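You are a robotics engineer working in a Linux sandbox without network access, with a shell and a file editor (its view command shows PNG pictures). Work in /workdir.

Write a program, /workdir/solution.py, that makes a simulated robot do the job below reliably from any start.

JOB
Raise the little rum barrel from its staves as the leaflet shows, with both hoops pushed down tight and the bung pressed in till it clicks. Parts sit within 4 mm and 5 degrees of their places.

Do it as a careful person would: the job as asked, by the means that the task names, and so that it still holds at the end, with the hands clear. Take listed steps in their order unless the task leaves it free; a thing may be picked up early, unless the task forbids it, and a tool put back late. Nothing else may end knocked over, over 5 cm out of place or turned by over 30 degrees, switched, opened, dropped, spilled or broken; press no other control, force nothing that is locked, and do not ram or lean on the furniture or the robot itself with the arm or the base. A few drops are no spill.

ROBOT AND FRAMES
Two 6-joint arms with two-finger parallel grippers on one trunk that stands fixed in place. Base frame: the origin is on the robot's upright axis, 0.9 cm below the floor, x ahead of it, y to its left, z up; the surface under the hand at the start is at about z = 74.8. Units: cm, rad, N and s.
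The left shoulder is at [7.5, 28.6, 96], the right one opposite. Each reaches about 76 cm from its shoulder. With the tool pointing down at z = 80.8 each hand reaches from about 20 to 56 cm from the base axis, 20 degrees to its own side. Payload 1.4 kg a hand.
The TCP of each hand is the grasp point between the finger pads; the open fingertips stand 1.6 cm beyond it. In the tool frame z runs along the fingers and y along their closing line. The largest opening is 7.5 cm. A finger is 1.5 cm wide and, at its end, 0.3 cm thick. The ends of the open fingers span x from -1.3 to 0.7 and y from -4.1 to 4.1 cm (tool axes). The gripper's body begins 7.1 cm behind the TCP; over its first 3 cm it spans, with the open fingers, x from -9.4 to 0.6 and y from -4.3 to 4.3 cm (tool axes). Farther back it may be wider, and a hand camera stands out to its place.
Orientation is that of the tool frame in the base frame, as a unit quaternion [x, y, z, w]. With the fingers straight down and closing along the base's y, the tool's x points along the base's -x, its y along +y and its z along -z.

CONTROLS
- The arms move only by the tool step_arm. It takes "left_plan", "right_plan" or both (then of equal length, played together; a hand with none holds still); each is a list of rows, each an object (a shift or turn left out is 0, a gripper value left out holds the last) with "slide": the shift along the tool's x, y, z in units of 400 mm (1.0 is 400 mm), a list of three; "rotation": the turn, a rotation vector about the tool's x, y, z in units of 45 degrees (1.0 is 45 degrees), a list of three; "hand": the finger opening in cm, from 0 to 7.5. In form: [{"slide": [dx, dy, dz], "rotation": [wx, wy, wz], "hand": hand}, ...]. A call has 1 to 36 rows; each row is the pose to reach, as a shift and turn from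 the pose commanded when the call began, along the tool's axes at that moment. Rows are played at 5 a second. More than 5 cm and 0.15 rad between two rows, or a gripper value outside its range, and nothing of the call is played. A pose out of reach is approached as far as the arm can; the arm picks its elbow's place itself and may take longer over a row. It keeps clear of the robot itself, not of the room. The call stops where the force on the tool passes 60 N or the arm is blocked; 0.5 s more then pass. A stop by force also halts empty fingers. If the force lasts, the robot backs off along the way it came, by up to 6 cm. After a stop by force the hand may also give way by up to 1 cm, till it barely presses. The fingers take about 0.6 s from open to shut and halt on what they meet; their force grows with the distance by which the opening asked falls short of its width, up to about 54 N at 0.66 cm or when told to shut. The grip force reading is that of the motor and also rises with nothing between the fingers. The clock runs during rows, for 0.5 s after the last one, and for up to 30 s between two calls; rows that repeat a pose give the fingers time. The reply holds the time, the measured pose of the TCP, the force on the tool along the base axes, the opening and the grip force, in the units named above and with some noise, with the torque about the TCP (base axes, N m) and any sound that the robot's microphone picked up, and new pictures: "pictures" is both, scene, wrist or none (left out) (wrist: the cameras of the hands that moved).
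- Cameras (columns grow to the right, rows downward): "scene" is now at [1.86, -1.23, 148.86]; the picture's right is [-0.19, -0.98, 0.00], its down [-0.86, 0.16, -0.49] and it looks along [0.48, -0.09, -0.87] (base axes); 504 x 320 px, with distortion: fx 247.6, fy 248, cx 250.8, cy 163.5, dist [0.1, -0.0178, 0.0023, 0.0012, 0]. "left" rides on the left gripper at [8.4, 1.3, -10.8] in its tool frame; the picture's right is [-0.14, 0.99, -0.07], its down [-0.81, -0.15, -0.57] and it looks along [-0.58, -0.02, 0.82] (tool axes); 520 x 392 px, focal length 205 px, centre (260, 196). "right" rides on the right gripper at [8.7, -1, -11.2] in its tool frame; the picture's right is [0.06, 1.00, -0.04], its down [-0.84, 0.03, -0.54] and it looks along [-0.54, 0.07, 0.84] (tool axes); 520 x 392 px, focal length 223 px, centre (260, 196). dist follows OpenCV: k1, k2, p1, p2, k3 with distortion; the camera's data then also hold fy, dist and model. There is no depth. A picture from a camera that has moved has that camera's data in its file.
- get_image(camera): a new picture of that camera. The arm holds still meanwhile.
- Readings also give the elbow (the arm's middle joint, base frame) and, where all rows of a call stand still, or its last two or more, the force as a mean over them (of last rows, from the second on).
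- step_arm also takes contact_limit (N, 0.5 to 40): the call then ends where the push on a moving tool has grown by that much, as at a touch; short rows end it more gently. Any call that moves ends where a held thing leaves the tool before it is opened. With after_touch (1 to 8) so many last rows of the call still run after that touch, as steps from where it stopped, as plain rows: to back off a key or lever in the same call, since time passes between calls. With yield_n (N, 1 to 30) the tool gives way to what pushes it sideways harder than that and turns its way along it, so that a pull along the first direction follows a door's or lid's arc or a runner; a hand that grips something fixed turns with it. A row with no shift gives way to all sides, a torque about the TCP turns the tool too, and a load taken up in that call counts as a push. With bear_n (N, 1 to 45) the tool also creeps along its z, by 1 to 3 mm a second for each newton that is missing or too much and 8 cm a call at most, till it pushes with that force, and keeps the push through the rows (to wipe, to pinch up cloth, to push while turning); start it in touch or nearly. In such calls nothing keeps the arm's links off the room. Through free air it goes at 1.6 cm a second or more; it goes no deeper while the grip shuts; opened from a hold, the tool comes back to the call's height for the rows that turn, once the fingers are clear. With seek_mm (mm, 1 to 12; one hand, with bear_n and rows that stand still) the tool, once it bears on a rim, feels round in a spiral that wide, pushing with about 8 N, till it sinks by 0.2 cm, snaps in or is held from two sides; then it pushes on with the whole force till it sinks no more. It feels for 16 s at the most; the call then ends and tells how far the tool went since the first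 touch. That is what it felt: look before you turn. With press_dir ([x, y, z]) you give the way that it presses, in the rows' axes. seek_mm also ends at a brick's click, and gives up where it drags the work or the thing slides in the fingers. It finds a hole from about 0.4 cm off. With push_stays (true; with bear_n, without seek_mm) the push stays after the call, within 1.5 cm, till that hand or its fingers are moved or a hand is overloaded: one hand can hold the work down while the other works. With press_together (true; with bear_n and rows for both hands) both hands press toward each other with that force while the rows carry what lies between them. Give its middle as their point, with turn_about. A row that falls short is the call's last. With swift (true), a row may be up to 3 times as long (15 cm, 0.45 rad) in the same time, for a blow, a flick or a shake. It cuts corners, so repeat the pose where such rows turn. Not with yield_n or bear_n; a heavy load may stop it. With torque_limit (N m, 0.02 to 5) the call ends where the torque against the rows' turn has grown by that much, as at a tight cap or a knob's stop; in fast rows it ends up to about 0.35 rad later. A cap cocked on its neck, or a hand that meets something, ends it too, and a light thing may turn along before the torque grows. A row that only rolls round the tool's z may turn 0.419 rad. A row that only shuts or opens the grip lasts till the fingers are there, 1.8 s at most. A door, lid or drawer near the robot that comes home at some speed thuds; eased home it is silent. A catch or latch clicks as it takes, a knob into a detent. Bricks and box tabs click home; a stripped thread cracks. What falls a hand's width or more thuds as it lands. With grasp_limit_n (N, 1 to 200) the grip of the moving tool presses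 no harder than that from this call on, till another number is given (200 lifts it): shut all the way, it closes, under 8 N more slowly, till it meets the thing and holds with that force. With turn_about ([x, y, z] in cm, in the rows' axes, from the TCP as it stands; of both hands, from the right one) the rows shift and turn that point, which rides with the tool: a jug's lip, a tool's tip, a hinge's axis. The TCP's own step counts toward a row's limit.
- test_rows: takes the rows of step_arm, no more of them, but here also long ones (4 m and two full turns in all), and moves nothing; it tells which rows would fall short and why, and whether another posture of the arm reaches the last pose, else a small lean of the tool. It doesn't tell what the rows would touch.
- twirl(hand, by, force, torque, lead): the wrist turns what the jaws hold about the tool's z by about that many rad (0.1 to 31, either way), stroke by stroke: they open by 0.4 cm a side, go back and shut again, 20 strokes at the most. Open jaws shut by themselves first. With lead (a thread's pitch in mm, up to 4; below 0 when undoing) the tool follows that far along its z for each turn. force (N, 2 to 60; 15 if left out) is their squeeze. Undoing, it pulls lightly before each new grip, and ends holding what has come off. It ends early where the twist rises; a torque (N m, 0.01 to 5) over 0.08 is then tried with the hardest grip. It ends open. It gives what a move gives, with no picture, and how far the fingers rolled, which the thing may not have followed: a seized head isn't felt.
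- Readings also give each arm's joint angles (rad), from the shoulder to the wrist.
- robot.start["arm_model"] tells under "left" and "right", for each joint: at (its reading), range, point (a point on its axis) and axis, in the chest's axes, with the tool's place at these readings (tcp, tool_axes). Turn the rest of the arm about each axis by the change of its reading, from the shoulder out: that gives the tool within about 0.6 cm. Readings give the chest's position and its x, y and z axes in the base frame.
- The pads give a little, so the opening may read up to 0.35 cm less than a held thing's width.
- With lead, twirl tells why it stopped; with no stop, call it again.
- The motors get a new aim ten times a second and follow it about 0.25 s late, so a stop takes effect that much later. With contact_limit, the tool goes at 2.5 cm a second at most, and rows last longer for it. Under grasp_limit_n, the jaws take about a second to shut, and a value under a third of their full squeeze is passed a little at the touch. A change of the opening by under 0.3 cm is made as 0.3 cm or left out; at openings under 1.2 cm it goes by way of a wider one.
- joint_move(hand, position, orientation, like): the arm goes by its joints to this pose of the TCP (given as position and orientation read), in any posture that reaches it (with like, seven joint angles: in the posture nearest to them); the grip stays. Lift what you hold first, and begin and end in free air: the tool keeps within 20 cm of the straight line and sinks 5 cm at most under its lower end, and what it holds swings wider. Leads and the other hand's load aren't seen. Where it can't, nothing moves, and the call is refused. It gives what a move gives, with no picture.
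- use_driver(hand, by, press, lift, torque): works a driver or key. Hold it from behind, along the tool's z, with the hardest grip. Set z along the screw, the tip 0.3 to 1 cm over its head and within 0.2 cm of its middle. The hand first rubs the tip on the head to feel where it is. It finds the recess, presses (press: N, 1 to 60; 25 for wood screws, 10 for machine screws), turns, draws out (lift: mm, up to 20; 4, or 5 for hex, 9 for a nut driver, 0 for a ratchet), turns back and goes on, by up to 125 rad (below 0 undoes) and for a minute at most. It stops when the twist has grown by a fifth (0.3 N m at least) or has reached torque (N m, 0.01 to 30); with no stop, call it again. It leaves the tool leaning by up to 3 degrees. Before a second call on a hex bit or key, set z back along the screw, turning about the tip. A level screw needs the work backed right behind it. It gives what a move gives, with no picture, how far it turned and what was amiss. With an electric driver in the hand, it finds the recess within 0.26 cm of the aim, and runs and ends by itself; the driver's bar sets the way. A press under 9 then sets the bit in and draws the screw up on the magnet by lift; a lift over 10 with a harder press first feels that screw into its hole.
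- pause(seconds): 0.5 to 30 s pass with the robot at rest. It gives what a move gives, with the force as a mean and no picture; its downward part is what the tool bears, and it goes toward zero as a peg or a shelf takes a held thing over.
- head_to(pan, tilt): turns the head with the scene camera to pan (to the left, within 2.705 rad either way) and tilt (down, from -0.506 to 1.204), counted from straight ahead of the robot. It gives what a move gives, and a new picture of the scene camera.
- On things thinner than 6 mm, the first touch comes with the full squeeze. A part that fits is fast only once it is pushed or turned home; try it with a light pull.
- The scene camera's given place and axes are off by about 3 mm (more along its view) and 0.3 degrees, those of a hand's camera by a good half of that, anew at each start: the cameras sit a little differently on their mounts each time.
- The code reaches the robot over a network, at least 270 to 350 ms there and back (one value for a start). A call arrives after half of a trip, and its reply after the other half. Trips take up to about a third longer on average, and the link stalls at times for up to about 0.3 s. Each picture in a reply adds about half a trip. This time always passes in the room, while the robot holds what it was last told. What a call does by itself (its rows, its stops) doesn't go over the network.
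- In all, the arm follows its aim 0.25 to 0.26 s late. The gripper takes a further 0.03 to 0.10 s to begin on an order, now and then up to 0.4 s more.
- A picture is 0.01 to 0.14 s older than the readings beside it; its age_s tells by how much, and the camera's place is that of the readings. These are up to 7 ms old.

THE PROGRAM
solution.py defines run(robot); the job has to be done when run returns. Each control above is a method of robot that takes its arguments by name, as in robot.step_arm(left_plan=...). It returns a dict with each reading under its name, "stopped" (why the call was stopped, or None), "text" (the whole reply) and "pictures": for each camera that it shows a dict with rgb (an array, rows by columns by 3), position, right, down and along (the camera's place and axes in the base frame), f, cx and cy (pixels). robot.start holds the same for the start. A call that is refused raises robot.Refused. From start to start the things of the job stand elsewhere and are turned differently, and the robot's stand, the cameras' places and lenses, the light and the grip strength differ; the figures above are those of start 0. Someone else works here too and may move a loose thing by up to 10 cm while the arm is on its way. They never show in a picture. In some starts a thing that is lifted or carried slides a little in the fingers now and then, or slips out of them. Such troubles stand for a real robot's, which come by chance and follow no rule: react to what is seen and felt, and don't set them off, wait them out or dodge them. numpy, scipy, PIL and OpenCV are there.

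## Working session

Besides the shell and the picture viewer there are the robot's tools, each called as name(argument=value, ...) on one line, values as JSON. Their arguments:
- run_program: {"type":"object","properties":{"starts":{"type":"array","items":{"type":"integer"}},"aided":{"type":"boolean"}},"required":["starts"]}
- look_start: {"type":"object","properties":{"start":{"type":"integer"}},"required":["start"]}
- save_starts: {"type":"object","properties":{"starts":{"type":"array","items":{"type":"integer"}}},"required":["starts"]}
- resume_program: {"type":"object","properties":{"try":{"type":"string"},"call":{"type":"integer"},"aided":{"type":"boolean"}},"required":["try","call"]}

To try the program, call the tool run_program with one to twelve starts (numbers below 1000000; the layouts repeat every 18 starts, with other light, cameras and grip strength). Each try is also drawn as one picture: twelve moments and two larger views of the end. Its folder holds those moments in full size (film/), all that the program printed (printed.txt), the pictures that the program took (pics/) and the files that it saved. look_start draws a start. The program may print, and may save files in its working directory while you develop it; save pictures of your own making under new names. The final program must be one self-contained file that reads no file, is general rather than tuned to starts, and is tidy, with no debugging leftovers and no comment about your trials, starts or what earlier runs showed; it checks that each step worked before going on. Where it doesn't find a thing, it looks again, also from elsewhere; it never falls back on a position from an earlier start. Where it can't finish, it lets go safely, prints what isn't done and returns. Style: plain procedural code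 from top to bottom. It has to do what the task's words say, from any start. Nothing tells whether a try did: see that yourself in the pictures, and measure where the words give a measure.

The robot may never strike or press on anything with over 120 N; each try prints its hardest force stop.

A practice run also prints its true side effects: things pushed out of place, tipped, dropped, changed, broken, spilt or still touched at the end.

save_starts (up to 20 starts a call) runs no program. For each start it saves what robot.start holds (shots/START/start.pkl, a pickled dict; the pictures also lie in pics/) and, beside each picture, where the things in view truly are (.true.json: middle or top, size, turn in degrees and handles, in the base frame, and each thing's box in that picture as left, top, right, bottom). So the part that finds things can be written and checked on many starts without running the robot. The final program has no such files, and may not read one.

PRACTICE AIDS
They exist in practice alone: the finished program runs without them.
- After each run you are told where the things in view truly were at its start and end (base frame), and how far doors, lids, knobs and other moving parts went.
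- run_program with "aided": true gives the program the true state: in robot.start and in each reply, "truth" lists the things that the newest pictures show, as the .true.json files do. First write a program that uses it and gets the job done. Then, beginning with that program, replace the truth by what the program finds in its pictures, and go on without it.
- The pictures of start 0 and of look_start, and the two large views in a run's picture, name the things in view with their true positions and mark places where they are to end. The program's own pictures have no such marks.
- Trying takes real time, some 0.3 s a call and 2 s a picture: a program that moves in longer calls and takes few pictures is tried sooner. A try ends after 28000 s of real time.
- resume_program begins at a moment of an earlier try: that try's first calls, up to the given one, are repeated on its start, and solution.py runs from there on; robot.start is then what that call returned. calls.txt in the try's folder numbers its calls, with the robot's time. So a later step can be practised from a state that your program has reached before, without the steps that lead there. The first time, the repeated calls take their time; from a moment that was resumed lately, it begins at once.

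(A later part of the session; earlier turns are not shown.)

```bash
cd /workdir && wc src/*.py && cat src/7_moving.py
```

```text
   146    737   5324 src/1_geometry.py
   166   1258   9236 src/2_shapes.py
   214   1577  11822 src/3_calibration.py
    74    427   4071 src/4_vision.py
   173   1198   9742 src/5_fitting.py
   338   2555  19508 src/6_finding.py
   269   1711  13924 src/7_moving.py
   516   3792  28777 src/8_taking.py
   446   3085  22788 src/9_job.py
  2342  16340 125192 total


# ---------------------------------------------------------------- keeping clear of things

AIR = 1.6          # clearance kept on the way from place to place
PARKED = np.array([-0.45, -0.1, 1.6, 1.2, 1.57, 0])
JOINT_WEIGHT = np.array([1.5, 1.5, 1.2, 0.8, 0.7, 0.5])
BALL_MARGIN = np.r_[np.tile(np.interp(FINGER_BALLS[:, 2], [-7, -1], [0.4, 0]), 2), [0.4] * len(PALM_BALLS), [1.0] * 10]


def hull(w, thing):
    """Points on a thing's skin and edges, with a berth around the tap."""
    shape = SHAPES[thing["kind"]]
    berth = (0.5 * (shape["paint"] == BRASS)[:, None] * shape["normal"])[shape["skin face"]]
    return apply(thing["T"], w["size"] * np.r_[shape["skin"] + berth, shape["edge"][shape["crease"]]])


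def scene_for(w, hand, opening=None, without=(), alone=False):
    """What this arm has to keep clear of, and what it carries."""
    arm, other = w["arms"][hand], w["arms"][OTHER[hand]]
    points = [hull(w, thing)[::4 if thing["kind"] == "leaflet" else 1]
              for thing in known(w, arm["held"], other["held"] if alone else None, *without)]
    points = np.concatenate(points + [np.zeros((1, 3))])
    scene = {"hand": hand, "opening": arm["opening"] if opening is None else opening, "load": np.zeros((0, 3)),
             "points": cKDTree(points, balanced_tree=False), "floor": w["table"],
             "other": None if alone else arm_balls(OTHER[hand], joints(w, OTHER[hand]), other["opening"])}
    return carrying(w, scene, arm["held"], arm["grip"]) if arm["held"] else scene


def carrying(w, scene, thing, in_hand):
    points = SHAPES[thing["kind"]]["edge"]
    return scene | {"load": apply(in_hand, w["size"] * points[np.linspace(0, len(points) - 1, 90).astype(int)])}


def clearance(w, scene, q):
    """For each posture: how far the arm and its load are from everything else, up to 3 cm."""
    q = np.reshape(q, (-1, 6))
    centres, radii = arm_balls(scene["hand"], q, scene["opening"])
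    load = apply(tool_pose(scene["hand"], q), scene["load"])
    centres, radii = np.concatenate([centres, load], 1), np.r_[radii + BALL_MARGIN, np.zeros(load.shape[1])]
    x, y, z = np.moveaxis(centres, -1, 0)
    plate = np.hypot(np.maximum(x - 14.5, 0), np.maximum(abs(z - 85) - 5, 0))
    mast = np.hypot(np.maximum(x - 11, 0), np.maximum(abs(y) - 12, 0))
    gaps = np.minimum(np.minimum(plate, mast), z - scene["floor"])
    for group, reach in ((radii < 1, 4), (radii >= 1, 9)):
        gaps[:, group] = np.minimum(gaps[:, group], scene["points"].query(centres[:, group], eps=0.03, distance_upper_bound=reach)[0])
    if scene["other"]:
        apart = cdist(centres.reshape(-1, 3), scene["other"][0]) - scene["other"][1]
        gaps = np.minimum(gaps, apart.min(1).reshape(gaps.shape))
    return np.minimum((gaps - radii).min(1), 3.0)


def joint_line(start, goal, step):
    return np.linspace(start, goal, int(norm((goal - start) * JOINT_WEIGHT) / step) + 2)


def tool_line(start, goal, step):
    change = difference(goal, start)
    shares = np.linspace(0, 1, int(max(norm(change[3:]), 15 * norm(change[:3])) / step) + 2)[1:]
    return np.array([nudged(start, share * change) for share in shares])


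def plan_route(w, scene, start, goal):
    """Postures that lead from start to goal through free air, with any load kept over the table."""
    def air(q):
        if not len(scene["load"]):
            return clearance(w, scene, q)
        return np.minimum(clearance(w, scene, q), inside_table(w, apply(tool_pose(scene["hand"], q), scene["load"]).mean(1)) - 1)

    ends, wanted = air(np.array([start, goal])) - 0.15, AIR

    def passable(q):
        away = np.minimum(ends[0] + 4 * norm((q - start) * JOINT_WEIGHT), ends[1] + 4 * norm((q - goal) * JOINT_WEIGHT))
        return air(q) >= np.minimum(away, wanted)

    trees = [[start]], [[goal]]       # each entry is a route from that end
    for round_number in range(70):
        wanted = np.interp(round_number, [15, 60], [AIR, 0.4])
        tips = [np.array([route[-1] for route in tree]) for tree in trees]
        apart = cdist(tips[0] * JOINT_WEIGHT, tips[1] * JOINT_WEIGHT)
        for _ in range(min(round_number * 3 + 1, 6)):
            a, b = np.unravel_index(np.argmin(apart + w["dice"].uniform(0, 9, (len(apart), 1)) + w["dice"].uniform(0, 9, len(apart.T))), apart.shape)
            if passable(joint_line(tips[0][a], tips[1][b], 0.04)).all():
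                route, short = trees[0][a] + trees[1][b][::-1], [0]
                while short[-1] < len(route) - 1:
                    short.append(next(k for k in range(len(route) - 1, 0, -1)
                                      if k == short[-1] + 1 or passable(joint_line(route[short[-1]], route[k], 0.04)).all()))
                return [route[k] for k in short]
        for tree, tip in zip(trees, tips):
            aims = w["dice"].choice(tip, 30) + w["dice"].normal([0, -0.5, 0, 0, 0, 0], 1 / JOINT_WEIGHT, (30, 6)) * w["dice"].uniform(0.05, 0.7, (30, 1))
            aims = aims.clip(JOINT_LOW + 0.15, JOINT_HIGH - 0.15)
            nearest = cdist(aims * JOINT_WEIGHT, tip * JOINT_WEIGHT).argmin(1)
            step = (aims - tip[nearest]) / np.maximum(norm((aims - tip[nearest]) * JOINT_WEIGHT) / 0.4, 1)[:, None]
            lines = tip[nearest] + np.linspace(0.1, 1, 10)[:, None, None] * step
            free = passable(lines.reshape(-1, 6)).reshape(10, -1).cumprod(0).sum(0)
            tree.extend([tree[nearest[k]] + [lines[free[k] - 2, k]] for k in np.flatnonzero(free > 1)])
    raise RuntimeError("no free way for the %s arm" % scene["hand"])


def postures(w, hand, poses):
    """True joint angles for these tool poses, and how far the motors then are from their stops."""
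    q = joints_for(hand, poses)
    made_up = q - joints_for(hand, shift(*-root_shift(w, hand)) @ poses)
    read = q - w["arms"][hand]["errors"][:6] - made_up / np.maximum(abs(made_up).max(-1, keepdims=True) / MOST_MADE_UP, 1)
    return q, np.minimum(joint_room(read), joint_room(q + [0, 0, 0.1, 0, 0, 0]))


# ---------------------------------------------------------------- moving and looking

def play_rows(w, hand, commands, opening=None, **manner):
    arm = w["arms"][hand]
    rows = [{"slide": (step[:3, 3] / 40).tolist(), "rotation": (Rotation.from_matrix(step[:3, :3]).as_rotvec() / EIGHTH).tolist()}
            for step in inverse(arm["command"]) @ commands]
    if opening is not None:
        rows[0]["hand"] = float(np.clip(opening, 0, 7.5))
    reply = w["robot"].step_arm(**{hand + "_plan": rows}, **manner)
    note_readings(w, reply)
    DEV['cmd'] = commands[-1]; dev_reply(w, hand, reply)  # DEV
    if reply["stopped"]:
        line = np.concatenate([tool_line(a, b, 0.1) for a, b in zip([arm["command"], *commands], commands)])
        arm.update(command=line[norm(line[:, :3, 3] - reply[hand + "_position"]).argmin()], adrift=True)
        raise RuntimeError("the %s arm was stopped: %s" % (hand, reply["stopped"]))
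    arm["command"] = commands[-1]
    return reply["text"]


def strain(w, hand, q, push):
    """How far the soft joints' commands have to lead them, to bear what the hand holds and to push so with the fingertips."""
    arm, T = w["arms"][hand], tool_pose(hand, q)
    torque = push @ jacobian(hand, q, apply(T, FINGERTIP * EZ))[3:]
    if arm["held"]:
        torque += WEIGHTS[arm["held"]["kind"]] * jacobian(hand, q, (T @ arm["grip"])[:3, 3])[5]
    return torque / STIFFNESS


def follow(w, hand, path, opening=None, push=0 * EZ):
    """Goes through these true postures, leading each joint by what friction, load and push hold back. Gives the replies' text."""
    arm = w["arms"][hand]
    at, way, lead, commands = arm["read"], arm["way"], np.zeros(6), [arm["command"]]
    errors = joint_errors(w, hand, at)
    for q, arm["push"] in zip(path, np.linspace(arm["push"] * push.any(), push, len(path) + 1)[1:]):
        errors = joint_errors(w, hand, q - joint_errors(w, hand, q - errors, way), way)
        way, lead = np.clip(way + (q - errors - at) / 0.003, -1, 1), np.clip(lead + 2.5 * (q - errors - at), -LAG, LAG)
        at = q - errors
        commands.extend(tool_line(commands[-1], tool_pose(hand, at + lead + strain(w, hand, q, arm["push"])), 2.1))
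    arm["aim"] = at  # DEV
    return "".join(play_rows(w, hand, commands[first:first + 36], opening) for first in range(1, len(commands), 36))


def glide(w, hand, *poses, step=0.7, push=0 * EZ):
    """Moves the tool along straight lines through these poses."""
    line = np.concatenate([tool_line(a, b, step) for a, b in zip((tool(w, hand),) + poses, poses)])
    path, room = postures(w, hand, np.repeat(line, 1 + push.any() * 4 // len(line), 0))
    if room.min() < -0.05:
        raise RuntimeError("out of the %s arm's reach" % hand)
    return follow(w, hand, path, push=push)


def bear(w, hand, push, *poses):
    """Pushes with this force while the tool passes over these poses, at whatever height it has got to."""
    sunk = tool(w, hand)[2, 3] - poses[0][2, 3]
    return glide(w, hand, *shift(0, 0, sunk) @ poses, step=0.3, push=push)


def push_down(w, hand, T, force):
    """Pushes down at this pose. What would take too long a lead of the joints, the robot's own pressing adds."""
    arm, q = w["arms"][hand], joints(w, hand)
    give = strain(w, hand, q, -EZ) - strain(w, hand, q, 0 * EZ)
    led = min(force, 0.24 / abs(give).max(), 13 / norm(jacobian(hand, q, T[:3, 3])[3:] @ give))
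    text = "" if arm["adrift"] else bear(w, hand, -led * EZ, T)
    if force > led + 2:
        arm["adrift"] = True
        text += play_rows(w, hand, [arm["command"]] * 12, bear_n=float(force), push_stays=True, press_dir=(-arm["command"][2, :3]).tolist())
    return text


def ease_off(w, hand):
    """Ends a push, with the tool staying where it is."""
    w["arms"][hand]["push"] = 0 * EZ
    if not set_command(w, hand, tool_pose(hand, w["arms"][hand]["read"])):
        glide(w, hand, tool(w, hand))


def travel(w, hand, goal, opening=None):
    """Takes the arm to a posture through free air."""
    arm = w["arms"][hand]
    scene = scene_for(w, hand, max(opening or 0, arm["opening"]))
    route = plan_route(w, scene, joints(w, hand), goal)
    path = np.concatenate([joint_line(a, b, 0.075) for a, b in zip(route, route[1:])])
    follow(w, hand, path, opening)
    if arm["adrift"]:
        set_command(w, hand, arm["command"])
    check_hold(w, hand)


def set_command(w, hand, T):
    """Gives the arm an absolute aim, from which later rows are counted."""
    try:
        reply = w["robot"].joint_move(hand=hand, position=T[:3, 3].tolist(),
                                      orientation=Rotation.from_matrix(T[:3, :3]).as_quat().tolist())
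    except w["robot"].Refused as refusal:
        print("refused", refusal)  # DEV
        return False
    note_readings(w, reply)
    w["arms"][hand].update(command=read_pose(reply, hand) if reply["stopped"] else T, adrift=bool(reply["stopped"]))
    return not reply["stopped"]


def set_fingers(w, hand, opening):
    play_rows(w, hand, [w["arms"][hand]["command"]] * 2, opening)


def check_hold(w, hand):
    arm = w["arms"][hand]
    if arm["held"] and arm["opening"] < min(arm["width"] / 4, 0.3):
        thing, arm["held"] = arm["held"], None
        lose(thing)
        raise RuntimeError("the %s slipped out of the %s hand" % (thing["kind"], hand))


def picture(w, hand):
    reply = w["robot"].get_image(camera=hand)
    note_readings(w, reply)
    return new_view(w, hand, reply["pictures"][hand]) | {"call": DEV["n"]}  # DEV
    return new_view(w, hand, reply["pictures"][hand])


def look(w, *hands, reaches=(8, 4, 2)):
    """Takes pictures with these hands and corrects all beliefs by them."""
    views = [picture(w, hand) for hand in hands]
    for thing in known(w):
        forget(w, thing["terms"], np.repeat([0.015, 0.12] if holder(w, thing) else [0.002, 0.02], 3), 1.0)
    fit_world(w, views, reaches, PLAY / 4, 42)
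    dev_look(w, views)  # DEV
    return views


def viewpoints(w, hand, point, distances, slopes):
    """Postures in which this hand's camera has the point in the free part of its picture, and the cameras' poses."""
    bearing, slope, distance, roll, aside = grid(np.arange(0, 6.2, 0.35), slopes, distances, np.arange(0, 6.2, 0.4), [-0.35, 0, 0.35])
    cameras = (shift(*point) @ spin(EZ, bearing) @ spin(EY, np.pi / 2 + slope) @ shift(0, 0, -distance) @ spin(EZ, roll)
               @ spin(EY, aside) @ spin(EX, -0.33))
    q, room = postures(w, hand, cameras @ inverse(mount(w, hand)))
    return q[room > 0.08], cameras[room > 0.08]


def first_clear(w, scene, q, cost, air):
    """The cheapest of these postures that has so much air around it."""
    order = np.argsort(cost)[:1500]
    for first in range(0, len(order), 50):
        clear = clearance(w, scene, q[order[first:first + 50]]) >= air
        if clear.any():
            return q[order[first + clear.argmax()]]
    return None


def watch(w, hand, point, working, facing=0 * EX, slopes=(0.35, 0.6, 0.85)):
    """Takes this hand to where its camera sees the point while the other arm is in the working postures."""
    centres, radii = arm_balls(OTHER[hand], working, 4)
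    centres, radii = centres[:, radii > 1].reshape(-1, 3), np.tile(radii[radii > 1], len(working))
    q, cameras = viewpoints(w, hand, point, (20, 24, 29, 35), slopes)
    sight = cameras[:, :3, 3] - point
    hidden = sum((cdist(point + share * sight, centres) < radii + 1).any(1) for share in (0.3, 0.45, 0.6, 0.8))
    alike = abs(unit(sight) @ unit((tool_pose(OTHER[hand], working[-1]) @ mount(w, OTHER[hand]))[:3, 3] - point))
    cost = norm(sight) / 12 + 2 * hidden + alike - 0.8 * unit(sight) @ facing + 0.15 * norm((q - joints(w, hand)) * JOINT_WEIGHT)
    scene = scene_for(w, hand)
    scene["other"] = (np.r_[scene["other"][0], centres, [point]], np.r_[scene["other"][1], radii + 2, 7])
    best = first_clear(w, scene, q, cost, 2.5)
    travel(w, hand, PARKED if best is None else best)
```

```bash
cd /workdir && cat src/9_job.py
```

```text
# ---------------------------------------------------------------- the job

SURVEY = np.array([[0.89, -0.14, 1.63, 1.3, 1.6, 0.88], [-0.44, -0.21, 2.13, 1.01, 0.9, 1.86], [-0.42, -0.06, 1.89, 1.3, 1.41, -0.33],
                   [0.9, 0.15, 1.86, 0.75, 2.32, -1.83], [0.64, 0.74, 0.84, 1.3, 1.79, -1.89], [0.05, 0.47, 1.28, 1.42, 1.98, -1.83],
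                   [-0.31, 0.28, 1.4, 1.13, 1.53, -1.88], [-0.47, -0.24, 1.88, 0.93, 1.57, -1.68]])
MOST_TROUBLES = 7
BARREL_TOP = GROOVE_HEIGHT + 2 * STAVE_END
SEAT_HEIGHTS = {"wide hoop": 12.8, "head": 16.35, "small hoop": 16.39, "bung": 17.28}
PRESSED_AT = {"wide hoop": (6.35, 1.76), "head": (3.0, 0.78), "small hoop": (5.9, 1.48), "bung": (0, 2.8)}     # radius, height
SPIRAL = spin(EZ, np.arange(19) * 1.1) @ shift(np.r_[np.linspace(0, 0.4, 18), 0]) @ spin(EZ, np.arange(19) * -1.1)


def get_bearings(w):
    views = []
    for hand in HANDS:
        set_command(w, hand, tool_pose(hand, PARKED))
    for hand in HANDS:
        for q in [*SURVEY, PARKED]:
            if set_command(w, hand, tool_pose(hand, q)):
                views.append(picture(w, hand))
    calibrate(w, views)
    find_table(w, views)
    find_size(w, views)
    find_things(w, views, KINDS)
    take_stock(w, views)
    dev_look(w, views)  # DEV
    say("stock", " ".join("%s:%s" % (t["kind"][:4], "LOST" if t["T"] is None else "%d" % (100 * t["support"])) for t in w["things"]))  # DEV


def look_around(w):
    """Looks over the table from fresh places, also at where missing things last were."""
    views = []
    missing = [thing["was"][:3, 3] for thing in w["things"] if thing["T"] is None and "was" in thing]
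    for hand in HANDS:
        if w["arms"][hand]["held"]:
            continue
        scene, tour = scene_for(w, hand, 0), list((SURVEY + w["dice"].normal(0, 0.04, SURVEY.shape)))
        for point in missing[:2]:
            q, cameras = viewpoints(w, hand, np.r_[point[:2], w["table"]], (34, 40), (0.9, 1.2))
            high = tool_pose(hand, q)[:, 2, 3] > w["table"] + 20
            tour += [first_clear(w, scene, q[high], cameras[high, :3, 3] @ way, 3) for way in (EX, -EX + EY, -EX - EY)]
        for q in tour:
            if q is not None and clearance(w, scene, q)[0] > 2.5:
                travel(w, hand, q, 0)
                views.append(picture(w, hand))
        park(w, hand)
    take_stock(w, views)
    for thing in w["things"]:
        thing["sought"] += 1
    dev_look(w, views)  # DEV
    say("stock", " ".join("%s:%s" % (t["kind"][:4], "LOST" if t["T"] is None else "%d" % (100 * t["support"])) for t in w["things"]))  # DEV
    if the(w, "foot")["T"] is None:
        raise RuntimeError("no foot was found")
    note_seats(w)


def site_costs(w, sites):
    """For each of these sites of the foot: how awkward its farthest slot is for the hands."""
    grips = grips_for(w, "oak stave")
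    tools = stave_seat(w, np.arange(0, 8, 0.5), 4.5, 1.5)[:, None] @ grips["T"][by_upper_end(grips) & (grips["slide"] == 0)]
    tools = shift(*np.transpose(sites), w["table"])[:, None, None] @ tools
    return 1.2 / np.max([postures(w, hand, tools)[1] for hand in HANDS], (0, 3)).min(1).clip(0.01)


def place_foot(w):
    """Stands the foot where the hands reach all round it, with nothing lying on it."""
    foot, sites = the(w, "foot"), np.transpose(grid(np.arange(30, 50.1, 1.0), np.arange(-16, 16.1, 1.0)))
    awkward = site_costs(w, sites) + 0.1 * norm(sites - [38, 0]) + 99 * (inside_table(w, sites) < 10)
    for _ in range(10):
        others, here = known(w, foot), foot["T"][:2, 3]
        gaps = np.array([plan_of(w, [other]).query(np.r_[[here], sites])[0] - 8.3 * w["size"] for other in others])
        gaps[:, 0] += [2.5 if hull(w, other)[:, 2].max() < w["table"] + 3.5 or other["kind"] not in PARTS else 1 for other in others]
        bother = np.array([1.5 + 3 * upright(other, other["T"]) if other["kind"] in PARTS else 99 for other in others])
        stay = np.inf if holder(w, foot) else site_costs(w, [here])[0] + 0.1 * norm(here - [38, 0]) - 1.5
        best = np.argmin(np.r_[stay, awkward + bother @ (gaps[:, 1:] < 0.7) + 0.2 * (2.5 - gaps[:, 1:]).clip(0, 1.8).sum(0)])
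        site = np.r_[[here], sites][best]
        in_way = [other for other, gap in zip(others, gaps[:, [0, best]].min(1)) if gap < 0.7 and other["kind"] in PARTS]
        say("site", site, [t["kind"] for t in in_way])  # DEV
        if in_way and not holder(w, foot):
            move_part(w, min(in_way, key=lambda other: len(burden(w, other)) * 99 + min(ease_of_taking(w, other), 50)), site)
        elif best:
            move_part(w, foot, site, shift(*site, w["table"]) @ spin(EZ, np.arange(0, 6.2, 0.26)))
        else:
            return
    raise RuntimeError("no room for the foot")


def move_part(w, thing, site, places=None):
    """Lays a part aside or at one of these places. Where it can't be taken yet, does one thing toward that."""
    if holder(w, thing) or not burden(w, thing) and np.isfinite(ease_of_taking(w, thing)):
        set_down(w, thing, free_places(w, thing, site) if places is None else places)
    elif not free_up(w, thing, site):
        raise RuntimeError("no way to get at the %s" % thing["kind"])


def gather_parts(w):
    """Brings nearer the parts that no hand could take with the barrel standing in the way."""
    for _ in range(8):
        foot = the(w, "foot")["T"]
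        later = w | {"things": w["things"] + [{"kind": "oak stave", "T": foot @ stave_seat(w, slot, out=0.5)} for slot in range(8)]}
        hard = [thing for thing in loose(w, *PARTS) if ease_of_taking(later, thing, neighbours(w, thing)) > 9]
        if not hard:
            return
        move_part(w, min(hard, key=lambda thing: len(burden(w, thing)) * 99 + min(ease_of_taking(w, thing), 50)), foot[:2, 3])


def band_view(w, slot):
    """A low, close picture of the foot's band at this slot, if a hand can take one."""
    frame = the(w, "foot")["T"] @ spin(EZ, slot * EIGHTH) @ shift(6 * w["size"], 0, 3.5 * w["size"])
    point, options = frame[:3, 3], []
    for hand in HANDS:
        scene = scene_for(w, hand, 0, alone=True)
        q, cameras = viewpoints(w, hand, point, (13, 15, 18, 22), (0.2, 0.35, 0.5, 0.65))
        sight = cameras[:, :3, 3] - point
        cost = norm(sight) / 15 - 3 * unit(sight) @ frame[:3, 0] + w["dice"].uniform(0, 0.2, len(q))
        cost += sum(np.isfinite(scene["points"].query(point + far * unit(sight), distance_upper_bound=0.8)[0]) for far in range(3, 13))
        best = first_clear(w, scene, q, cost, 2)
        if best is not None:
            options.append((cost[norm(q - best).argmin()], hand, best))
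    cost, hand, q = min(options, key=lambda option: option[0], default=(np.inf, None, None))
    say("band view", slot, cost, hand)  # DEV
    if cost > 0.5:
        return []
    park(w, OTHER[hand])
    travel(w, hand, q, 0)
    return look(w, hand, reaches=(12, 7, 4, 2))


def rivet_score(w, view, slot):
    """How clearly the view shows two bright dots side by side on the foot's band at this slot."""
    angle, z = np.meshgrid(slot * EIGHTH + np.arange(-20, 21) * 0.0082, np.arange(3.1, 4.3, 0.05))
    radius = np.interp(z, [GROOVE_HEIGHT, BAND_HEIGHT], [5.72, 6.29])
    points = w["size"] * np.stack([radius * np.cos(angle), radius * np.sin(angle), z], -1)
    spots = pixels(view, apply(inverse(view["T"]) @ the(w, "foot")["T"], points))
    paint = first_hits(view, faces_in_view(w, view, known(w)), spots[::4, ::4].reshape(-1, 2))[1]
    if (paint != STEEL).any() or not sample(view["clear"], spots).all():
        return 0.0
    band = cv2.GaussianBlur(tones(sample(view["smooth"], spots))[..., 0], (0, 0), 1.5)
    around = [np.roll(band, np.round(7 * way[:2]).astype(int), (0, 1)) for way in spin(EZ, np.arange(8) * EIGHTH)[:, 0]]
    dots = (band - np.sort(around, 0)[-3])[7:-7, 7:-7]
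    return np.clip(np.minimum(dots[:, 16:], dots[:, :-16]).max() - 0.02, 0, 0.1)


def find_rivets(w):
    """Counts the foot's slots from the one over the rivets of its band. Where they can't be seen, turns the foot."""
    foot, scores = the(w, "foot"), np.zeros(8)
    for slot in range(8):
        for view in band_view(w, slot) if scores.max() < 0.15 else ():
            for near in (slot - 1, slot, (slot + 1) % 8):
                scores[near] += rivet_score(w, view, near)
    say("rivets", scores * 100)  # DEV
    if scores.max() < 0.025 + 1.5 * np.sort(scores)[-2]:
        if not burden(w, foot):
            set_down(w, foot, foot["T"] @ spin(EZ, np.r_[1.2:5.1:0.26]))
        raise RuntimeError("the foot's rivets were not to be seen")
    foot["T"] = foot["T"] @ spin(EZ, scores.argmax() * EIGHTH)
    say("rivets off by", [(t['yaw'] - 90 - np.degrees(np.arctan2(foot["T"][1, 0], foot["T"][0, 0])) + 180) % 360 - 180 for t in DEV["truth"] if t["name"] == "barrel foot"])  # DEV
    foot["seat"] = "foot"
    note_seats(w)


def ready_foot(w):
    if not w["site chosen"]:
        place_foot(w)
        gather_parts(w)
        w["site chosen"] = True
    find_rivets(w)


def note_seats(w):
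    """Notes which staves stand in which slots of the foot."""
    seats = the(w, "foot")["T"] @ stave_seat(w, np.arange(8))
    for thing in known(w):
        if thing["kind"] in STAVES and not holder(w, thing):
            marks = w["size"] * LEADING_POINTS[thing["kind"]]
            miss = norm(apply(seats, marks) - apply(thing["T"], marks)).max(1)
            thing["seat"] = int(miss.argmin()) if miss.min() < 0.65 and thing["T"][2, 2] > 0.97 else None


def stave_seat(w, slot, height=0.0, out=0.0, lean=0.0, aside=0.0):
    """In the foot's frame: a stave in its slot, or with its lower end so far from there."""
    heel = w["size"] * np.array([-1.1, 0, -STAVE_END])
    return (spin(EZ, slot * EIGHTH) @ shift(w["size"] * STAVE_RADIUS + heel[0] + out, aside, w["size"] * GROOVE_HEIGHT + height)
            @ spin(EY, lean) @ shift(*-heel))


def take_posts(w, hand, first, last, point, facing, opening=None):
    """Takes a hand to the first of the poses that it is to work in, and the other to watch the point; all in the foot's frame."""
    foot = the(w, "foot")
    working = joints_for(hand, foot["T"] @ np.array([first, last]))
    park(w, OTHER[hand])
    travel(w, hand, working[0], opening)
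    watch(w, OTHER[hand], apply(foot["T"], point), working, foot["T"][:3, :3] @ facing)
    look(w, *HANDS, reaches=(12, 7, 4, 2))
    confirm(w, foot)


def bring(w, things, places, point, facing=0 * EX):
    """Holds one of these like things over one of these places in the foot's frame. Gives hand, thing and place."""
    hand, number = fetch(w, things, the(w, "foot")["T"] @ places)
    thing, in_hand = w["arms"][hand]["held"], w["arms"][hand]["grip"]
    take_posts(w, hand, hovering(thing, places[number]) @ inverse(in_hand), places[number] @ inverse(in_hand), point, facing)
    confirm(w, thing)
    snap(w, "over")  # DEV
    return hand, thing, places[number]


def raise_stave(w, slot):
    foot, seat = the(w, "foot"), stave_seat(w, slot)
    things = loose(w, STAVES[slot == 0])
    astray = [thing for thing in things if norm(thing["T"][:2, 3] - foot["T"][:2, 3]) < 8 or holder(w, thing)]
    hand, thing, _ = bring(w, astray or things, seat[None], apply(seat, -3 * EZ), seat[:3, 0])
    steer(w, hand, foot, stave_seat(w, slot, 3.6, 1.0, 0.04), HANDS, 0.2)
    steer(w, hand, foot, stave_seat(w, slot, 3.3, 0.25, 0.04), HANDS, 0.12)
    steer(w, hand, foot, stave_seat(w, slot, 1.7, 0.2, 0.03), HANDS, 0.1)
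    steer(w, hand, foot, stave_seat(w, slot, 0.7, 0.1, 0.02), HANDS, 0.15, 2)
    steer(w, hand, foot, stave_seat(w, slot, -0.2, 0.0, 0.01), HANDS, 0.3, 2)
    let_go(w, hand)
    look(w, *HANDS)
    say("seated", slot, difference(inverse(foot["T"] @ stave_seat(w, slot)) @ thing["T"], pose()) * [57, 57, 57, 1, 1, 1], thing["support"])  # DEV
    confirm(w, thing)
    note_seats(w)
    if thing["seat"] != slot:
        raise RuntimeError("the %s does not stand in its slot" % thing["kind"])


def seat_of(w, kind, rise=0.0, yaw=0.0):
    """In the foot's frame: a hoop, the head or the bung in its place, or so far above it."""
    return shift(0, 0, w["size"] * SEAT_HEIGHTS[kind] + rise) @ spin(EZ, yaw)


def off_seat(w, thing):
    """How far a hoop, the head or the bung is above its place, how far beside it, and how much it is tilted."""
    T = inverse(the(w, "foot")["T"] @ seat_of(w, thing["kind"])) @ thing["T"]
    say("  off seat", thing["kind"], T[2, 3], T[:2, 3], np.degrees(T[:2, 2]), thing["support"])  # DEV
    return T[2, 3], norm(T[:2, 3]), norm(T[:2, 2])


def find_on_barrel(w, thing):
    """Finds a part that may have sunk or tilted on its way down to its place."""
    foot = the(w, "foot")["T"]
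    now = inverse(foot @ seat_of(w, thing["kind"])) @ thing["T"]
    rise, bearing = grid(np.linspace(0, now[2, 3], 5)[:-1], np.arange(0, 6.2, 1.05))
    tilt = np.minimum(rise, now[2, 3] - rise) / 6
    guesses = seat_of(w, thing["kind"], rise, bearing) @ spin(EY, tilt) @ spin(EZ, np.arctan2(now[1, 0], now[0, 0]) - bearing)
    relocate(w, thing, np.r_[[thing["T"]], foot @ guesses[5:]], *HANDS)
    confirm(w, thing)


def plan_press(w, thing, pressed):
    """The hand and its pose, in the foot's frame, for pressing a part where it stands high, away from the sides just pressed."""
    foot, (radius, height) = the(w, "foot")["T"], w["size"] * np.array(PRESSED_AT[thing["kind"]])
    bearing, lean, slant, yaw = grid(np.arange(0, 6.2, 0.26), [-0.1, 0, 0.1, 0.2], np.arange(-0.45, 0.5, 0.15), np.arange(-0.9, 1, 0.3))
    out = spin(EZ, bearing)[:, :3, 0]
    now = inverse(foot) @ thing["T"]
    spots = now[:3, 3] + height * now[:3, 2] + radius * (out - np.outer(out @ now[:3, 2], now[:3, 2]))
    tools = shift(*spots.T) @ spin(EZ, bearing) @ spin(EY, np.pi + lean) @ spin(EX, slant) @ spin(EZ, yaw) @ shift(0, 0, -FINGERTIP)
    own = 3 * abs(lean) + 4 * slant ** 2 + 0.7 * yaw ** 2 - 4 * spots[:, 2] / (np.ptp(spots[:, 2]) + 0.4)
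    own += sum(weight * out @ side for weight, side in zip((1, 0.7), pressed[::-1]))
    options = []
    for hand in HANDS:
        costs, q = reach_costs(w, hand, 0.06, *(foot @ shift(0, 0, up) @ tools for up in (0, -1.5, 3)))
        costs = with_air(w, scene_for(w, hand, 0, [thing], alone=True), q, costs + own, -0.6)
        options.append((costs.min(), hand, tools[costs.argmin()], out[costs.argmin()]))
    cost, *plan = min(options, key=lambda option: option[0])
    if np.isinf(cost):
        raise RuntimeError("no hand can press on the %s" % thing["kind"])
    return plan


def press(w, thing, force, pressed):
    """Presses a part down with the shut fingertips, and notes the side."""
    foot = the(w, "foot")
    hand, place, side = plan_press(w, thing, pressed)
    say("press", thing["kind"], hand, foot["T"][:3, :3] @ side, (foot["T"] @ place)[:3, 2])  # DEV
    pressed.append(side)
    take_posts(w, hand, shift(0, 0, 3) @ place, place, place[:3, 3] * [0.5, 0.5, 1] - 2 * EZ, side, 0)
    steer(w, hand, foot, shift(0, 0, 0.7) @ place, HANDS, 0.15, 3)
    glide(w, hand, foot["T"] @ shift(0, 0, -0.4) @ place, step=0.3)
    for push in (2, 4, 6, 9, *range(force % 6 + 12, force + 1, 6)):
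        push_down(w, hand, foot["T"] @ place, push)
        tip = apply(inverse(foot["T"] @ seat_of(w, thing["kind"])) @ tool(w, hand), FINGERTIP * EZ)
        say("  tip", push, norm(tip[:2]), tip[2] - w["size"] * PRESSED_AT[thing["kind"]][1])  # DEV
        if tip[2] < w["size"] * PRESSED_AT[thing["kind"]][1] - 0.8 - 0.03 * push:
            break
    ease_off(w, hand)
    glide(w, hand, shift(0, 0, 4) @ tool(w, hand))
    find_on_barrel(w, thing)


def fit_hoop(w, kind):
    foot, thing, pressed = the(w, "foot"), the(w, kind), []
    if holder(w, thing) or off_seat(w, thing)[1] > 1.5:
        hand, _, place = bring(w, [thing], shift(0, 0, w["size"] * BARREL_TOP - 0.5) @ spin(EZ, np.arange(0, 6.2, 0.26)), BARREL_TOP * EZ)
        for height, within in ((1.6, 0.3), (0.8, 0.12), (0.3, 0.3), (0, 0.4)):
            steer(w, hand, foot, shift(0, 0, height) @ place, HANDS, within, 3)
        let_go(w, hand)
        find_on_barrel(w, thing)
        snap(w, "laid on")  # DEV
    for _ in range(10):
        rise, aside, tilt = off_seat(w, thing)
        if len(pressed) >= 3 and rise + 6 * tilt < 0.3:
            thing["seat"] = kind
            return
        press(w, thing, 25 if len(pressed) < 4 else 38, pressed)
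        snap(w, "pressed")  # DEV
    raise RuntimeError("the %s would not go down" % kind)


def work_in(w, hand, push, *places):
    """Moves what the hand holds over these places while it pushes so, all in the foot's frame, and looks."""
    foot = the(w, "foot")["T"]
    bear(w, hand, foot[:3, :3] @ push, *foot @ places @ inverse(w["arms"][hand]["grip"]))
    check_hold(w, hand)
    look(w, *HANDS)
    off_seat(w, w["arms"][hand]["held"])  # DEV


def fit_head(w):
    """Dips one edge of the head between the staves, slides it home against them, and levels it onto their ledge."""
    foot, thing, pressed = the(w, "foot"), the(w, "head"), []
    if holder(w, thing) or abs(off_seat(w, thing)[0]) > 0.9:
        hand, _, seat = bring(w, [thing], seat_of(w, "head", 0, np.arange(8) * EIGHTH), BARREL_TOP * EZ)
        steer(w, hand, foot, seat @ shift(-0.6, 0, 2.7) @ spin(EY, 0.15), HANDS, 0.15, 3)
        steer(w, hand, foot, seat @ shift(-0.6, 0, 1.9) @ spin(EY, 0.15), HANDS, 0.25, 2)
        work_in(w, hand, -3 * EZ, seat @ shift(-0.6) @ spin(EY, 0.15))
        wiggle = shift(0, 0.3 * np.array([0, 1, -1, 1, -1, 0])) @ spin(EZ, 0.04 * np.array([0, 1, 1, -1, -1, 0]))
        for tilt in (0.15, 0.12, 0.05, 0):
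            work_in(w, hand, 7 * tilt * seat[:3, 0] - 4 * EZ, *seat @ shift(2 * tilt) @ wiggle @ spin(EY, tilt))
        for push in (6, 9, 12):
            if off_seat(w, thing)[0] > 0.3:
                work_in(w, hand, -push * EZ, *seat @ SPIRAL)
        work_in(w, hand, -EZ, seat)
        let_go(w, hand)
        find_on_barrel(w, thing)
    for _ in range(3):
        rise, aside, tilt = off_seat(w, thing)
        if rise + 4 * tilt < 0.35 and aside < 0.5:
            thing["seat"] = "head"
            return
        press(w, thing, 15, pressed)
    raise RuntimeError("the head would not go in")


def fit_bung(w):
    """Feels the bung into the head's hole and, with the fingers still on it, presses harder and harder till it clicks."""
    foot, thing = the(w, "foot"), the(w, "bung")
    hand, _, seat = bring(w, [thing], seat_of(w, "bung", 1.0, np.arange(0, 6.2, 0.26)), BARREL_TOP * EZ)
    for height, within in ((1.4, 0.2), (0.6, 0.08), (0.2, 0.2)):
        seat[:2, 3] = apply(inverse(foot["T"]) @ the(w, "head")["T"], 2.2 * EZ)[:2]
        steer(w, hand, foot, shift(0, 0, height) @ seat, HANDS, within, 3)
    for push in (3, 4, 6, 8):
        work_in(w, hand, -push * EZ, *seat @ SPIRAL[:1 if push == 3 else None])
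        if off_seat(w, thing)[0] < 1.2 * w["size"] and norm((inverse(foot["T"] @ seat) @ thing["T"])[:2, 3]) < 0.25:
            break
    else:
        raise RuntimeError("the bung did not find its hole")
    snap(w, "bung in")  # DEV
    place = foot["T"] @ seat @ inverse(w["arms"][hand]["grip"])
    clicked = any(re.search("snap|click", push_down(w, hand, place, push)) for push in range(9, 46, 4))
    ease_off(w, hand)
    let_go(w, hand)
    find_on_barrel(w, thing)
    if off_seat(w, thing)[0] > (0.45 if clicked else 0.15):
        raise RuntimeError("the bung did not click home")
    thing["seat"] = "bung"


def withdraw(w, hand):
    """Backs the hand off the straight way that gives it the most air, and parks it."""
    if w["arms"][hand]["push"].any():
        ease_off(w, hand)
    scene, start = scene_for(w, hand), tool(w, hand)
    if clearance(w, scene, joints(w, hand))[0] < 1:
        ways = unit(np.array([EZ, -start[:3, 2], EZ - start[:3, 2], EZ - EX]))
        q, room = postures(w, hand, shift(*np.transpose(np.arange(1, 6)[:, None, None] * ways)) @ start)
        air = np.where(room.min(1) > 0, clearance(w, scene, q).reshape(room.shape).clip(max=1).sum(1), -99)
        glide(w, hand, shift(*5 * ways[air.argmax()]) @ start)
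    park(w, hand)


def lay_aside(w, keep=()):
    """Empties the hands of all but these things."""
    for arm in w["arms"].values():
        if arm["held"] and not any(arm["held"] is thing for thing in keep):
            set_down(w, arm["held"], free_places(w, arm["held"], site_of(w)))


def recover(w, kind, troubles):
    """Before a step that needs such a part: clears the hands away, and looks for what is missing or may have moved."""
    for hand in sorted(HANDS, key=lambda hand: bool(w["arms"][hand]["held"])):
        withdraw(w, hand)
    if troubles % 3 == 0 < troubles:
        lay_aside(w, [the(w, "foot")])
    unsought = any(thing["T"] is None and thing["sought"] < 2 for thing in w["things"])
    if unsought or troubles % 2 == 0 < troubles or the(w, "foot")["T"] is None or not loose(w, kind):
        look_around(w)
    if not loose(w, kind):
        raise RuntimeError("no %s was found" % kind)


def steps_left(w):
    """The steps still to do, in the leaflet's order: what each is called, the part that it needs, and how it is done."""
    steps = {"foot": ("foot", "foot", ready_foot)}
    steps |= {slot: ("stave %d" % (slot + 1), STAVES[slot == 0], raise_stave, slot) for slot in range(8)}
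    for kind, *how in (("wide hoop", fit_hoop, "wide hoop"), ("head", fit_head), ("small hoop", fit_hoop, "small hoop"), ("bung", fit_bung)):
        steps[kind] = (kind, kind, *how)
    return [step for seat, step in steps.items() if not any(thing["seat"] == seat for thing in w["things"])]


def attempt(w, step, *details):
    """Tells whether the step went through without a trouble."""
    try:
        step(w, *details)
    except (RuntimeError, w["robot"].Refused) as trouble:
        say("TROUBLE", trouble, traceback.format_exc().count("File"), [l.split()[-1] for l in traceback.format_exc().split("\n") if "File" in l])  # DEV
        print("Trouble:", trouble)
        return False
    return True


def build(w):
    """Does the steps in their order. A step that runs into trouble is begun anew from what is then seen."""
    troubles = 0
    for _ in range(60):
        if not steps_left(w) or troubles > MOST_TROUBLES:
            return
        name, kind, *how = steps_left(w)[0]
        snap(w, "step " + name)  # DEV
        if attempt(w, recover, kind, troubles) and (steps_left(w)[0][0] != name or attempt(w, *how)):
            troubles = 0
        else:
            troubles += 1


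def run(robot):
    w = new_world(robot)
    get_bearings(w)
    build(w)
    any(attempt(w, lay_aside) for _ in range(3))
    for hand in HANDS:
        attempt(w, withdraw, hand)
    if steps_left(w):
        print("Not done:", ", ".join(step[0] for step in steps_left(w)))
```

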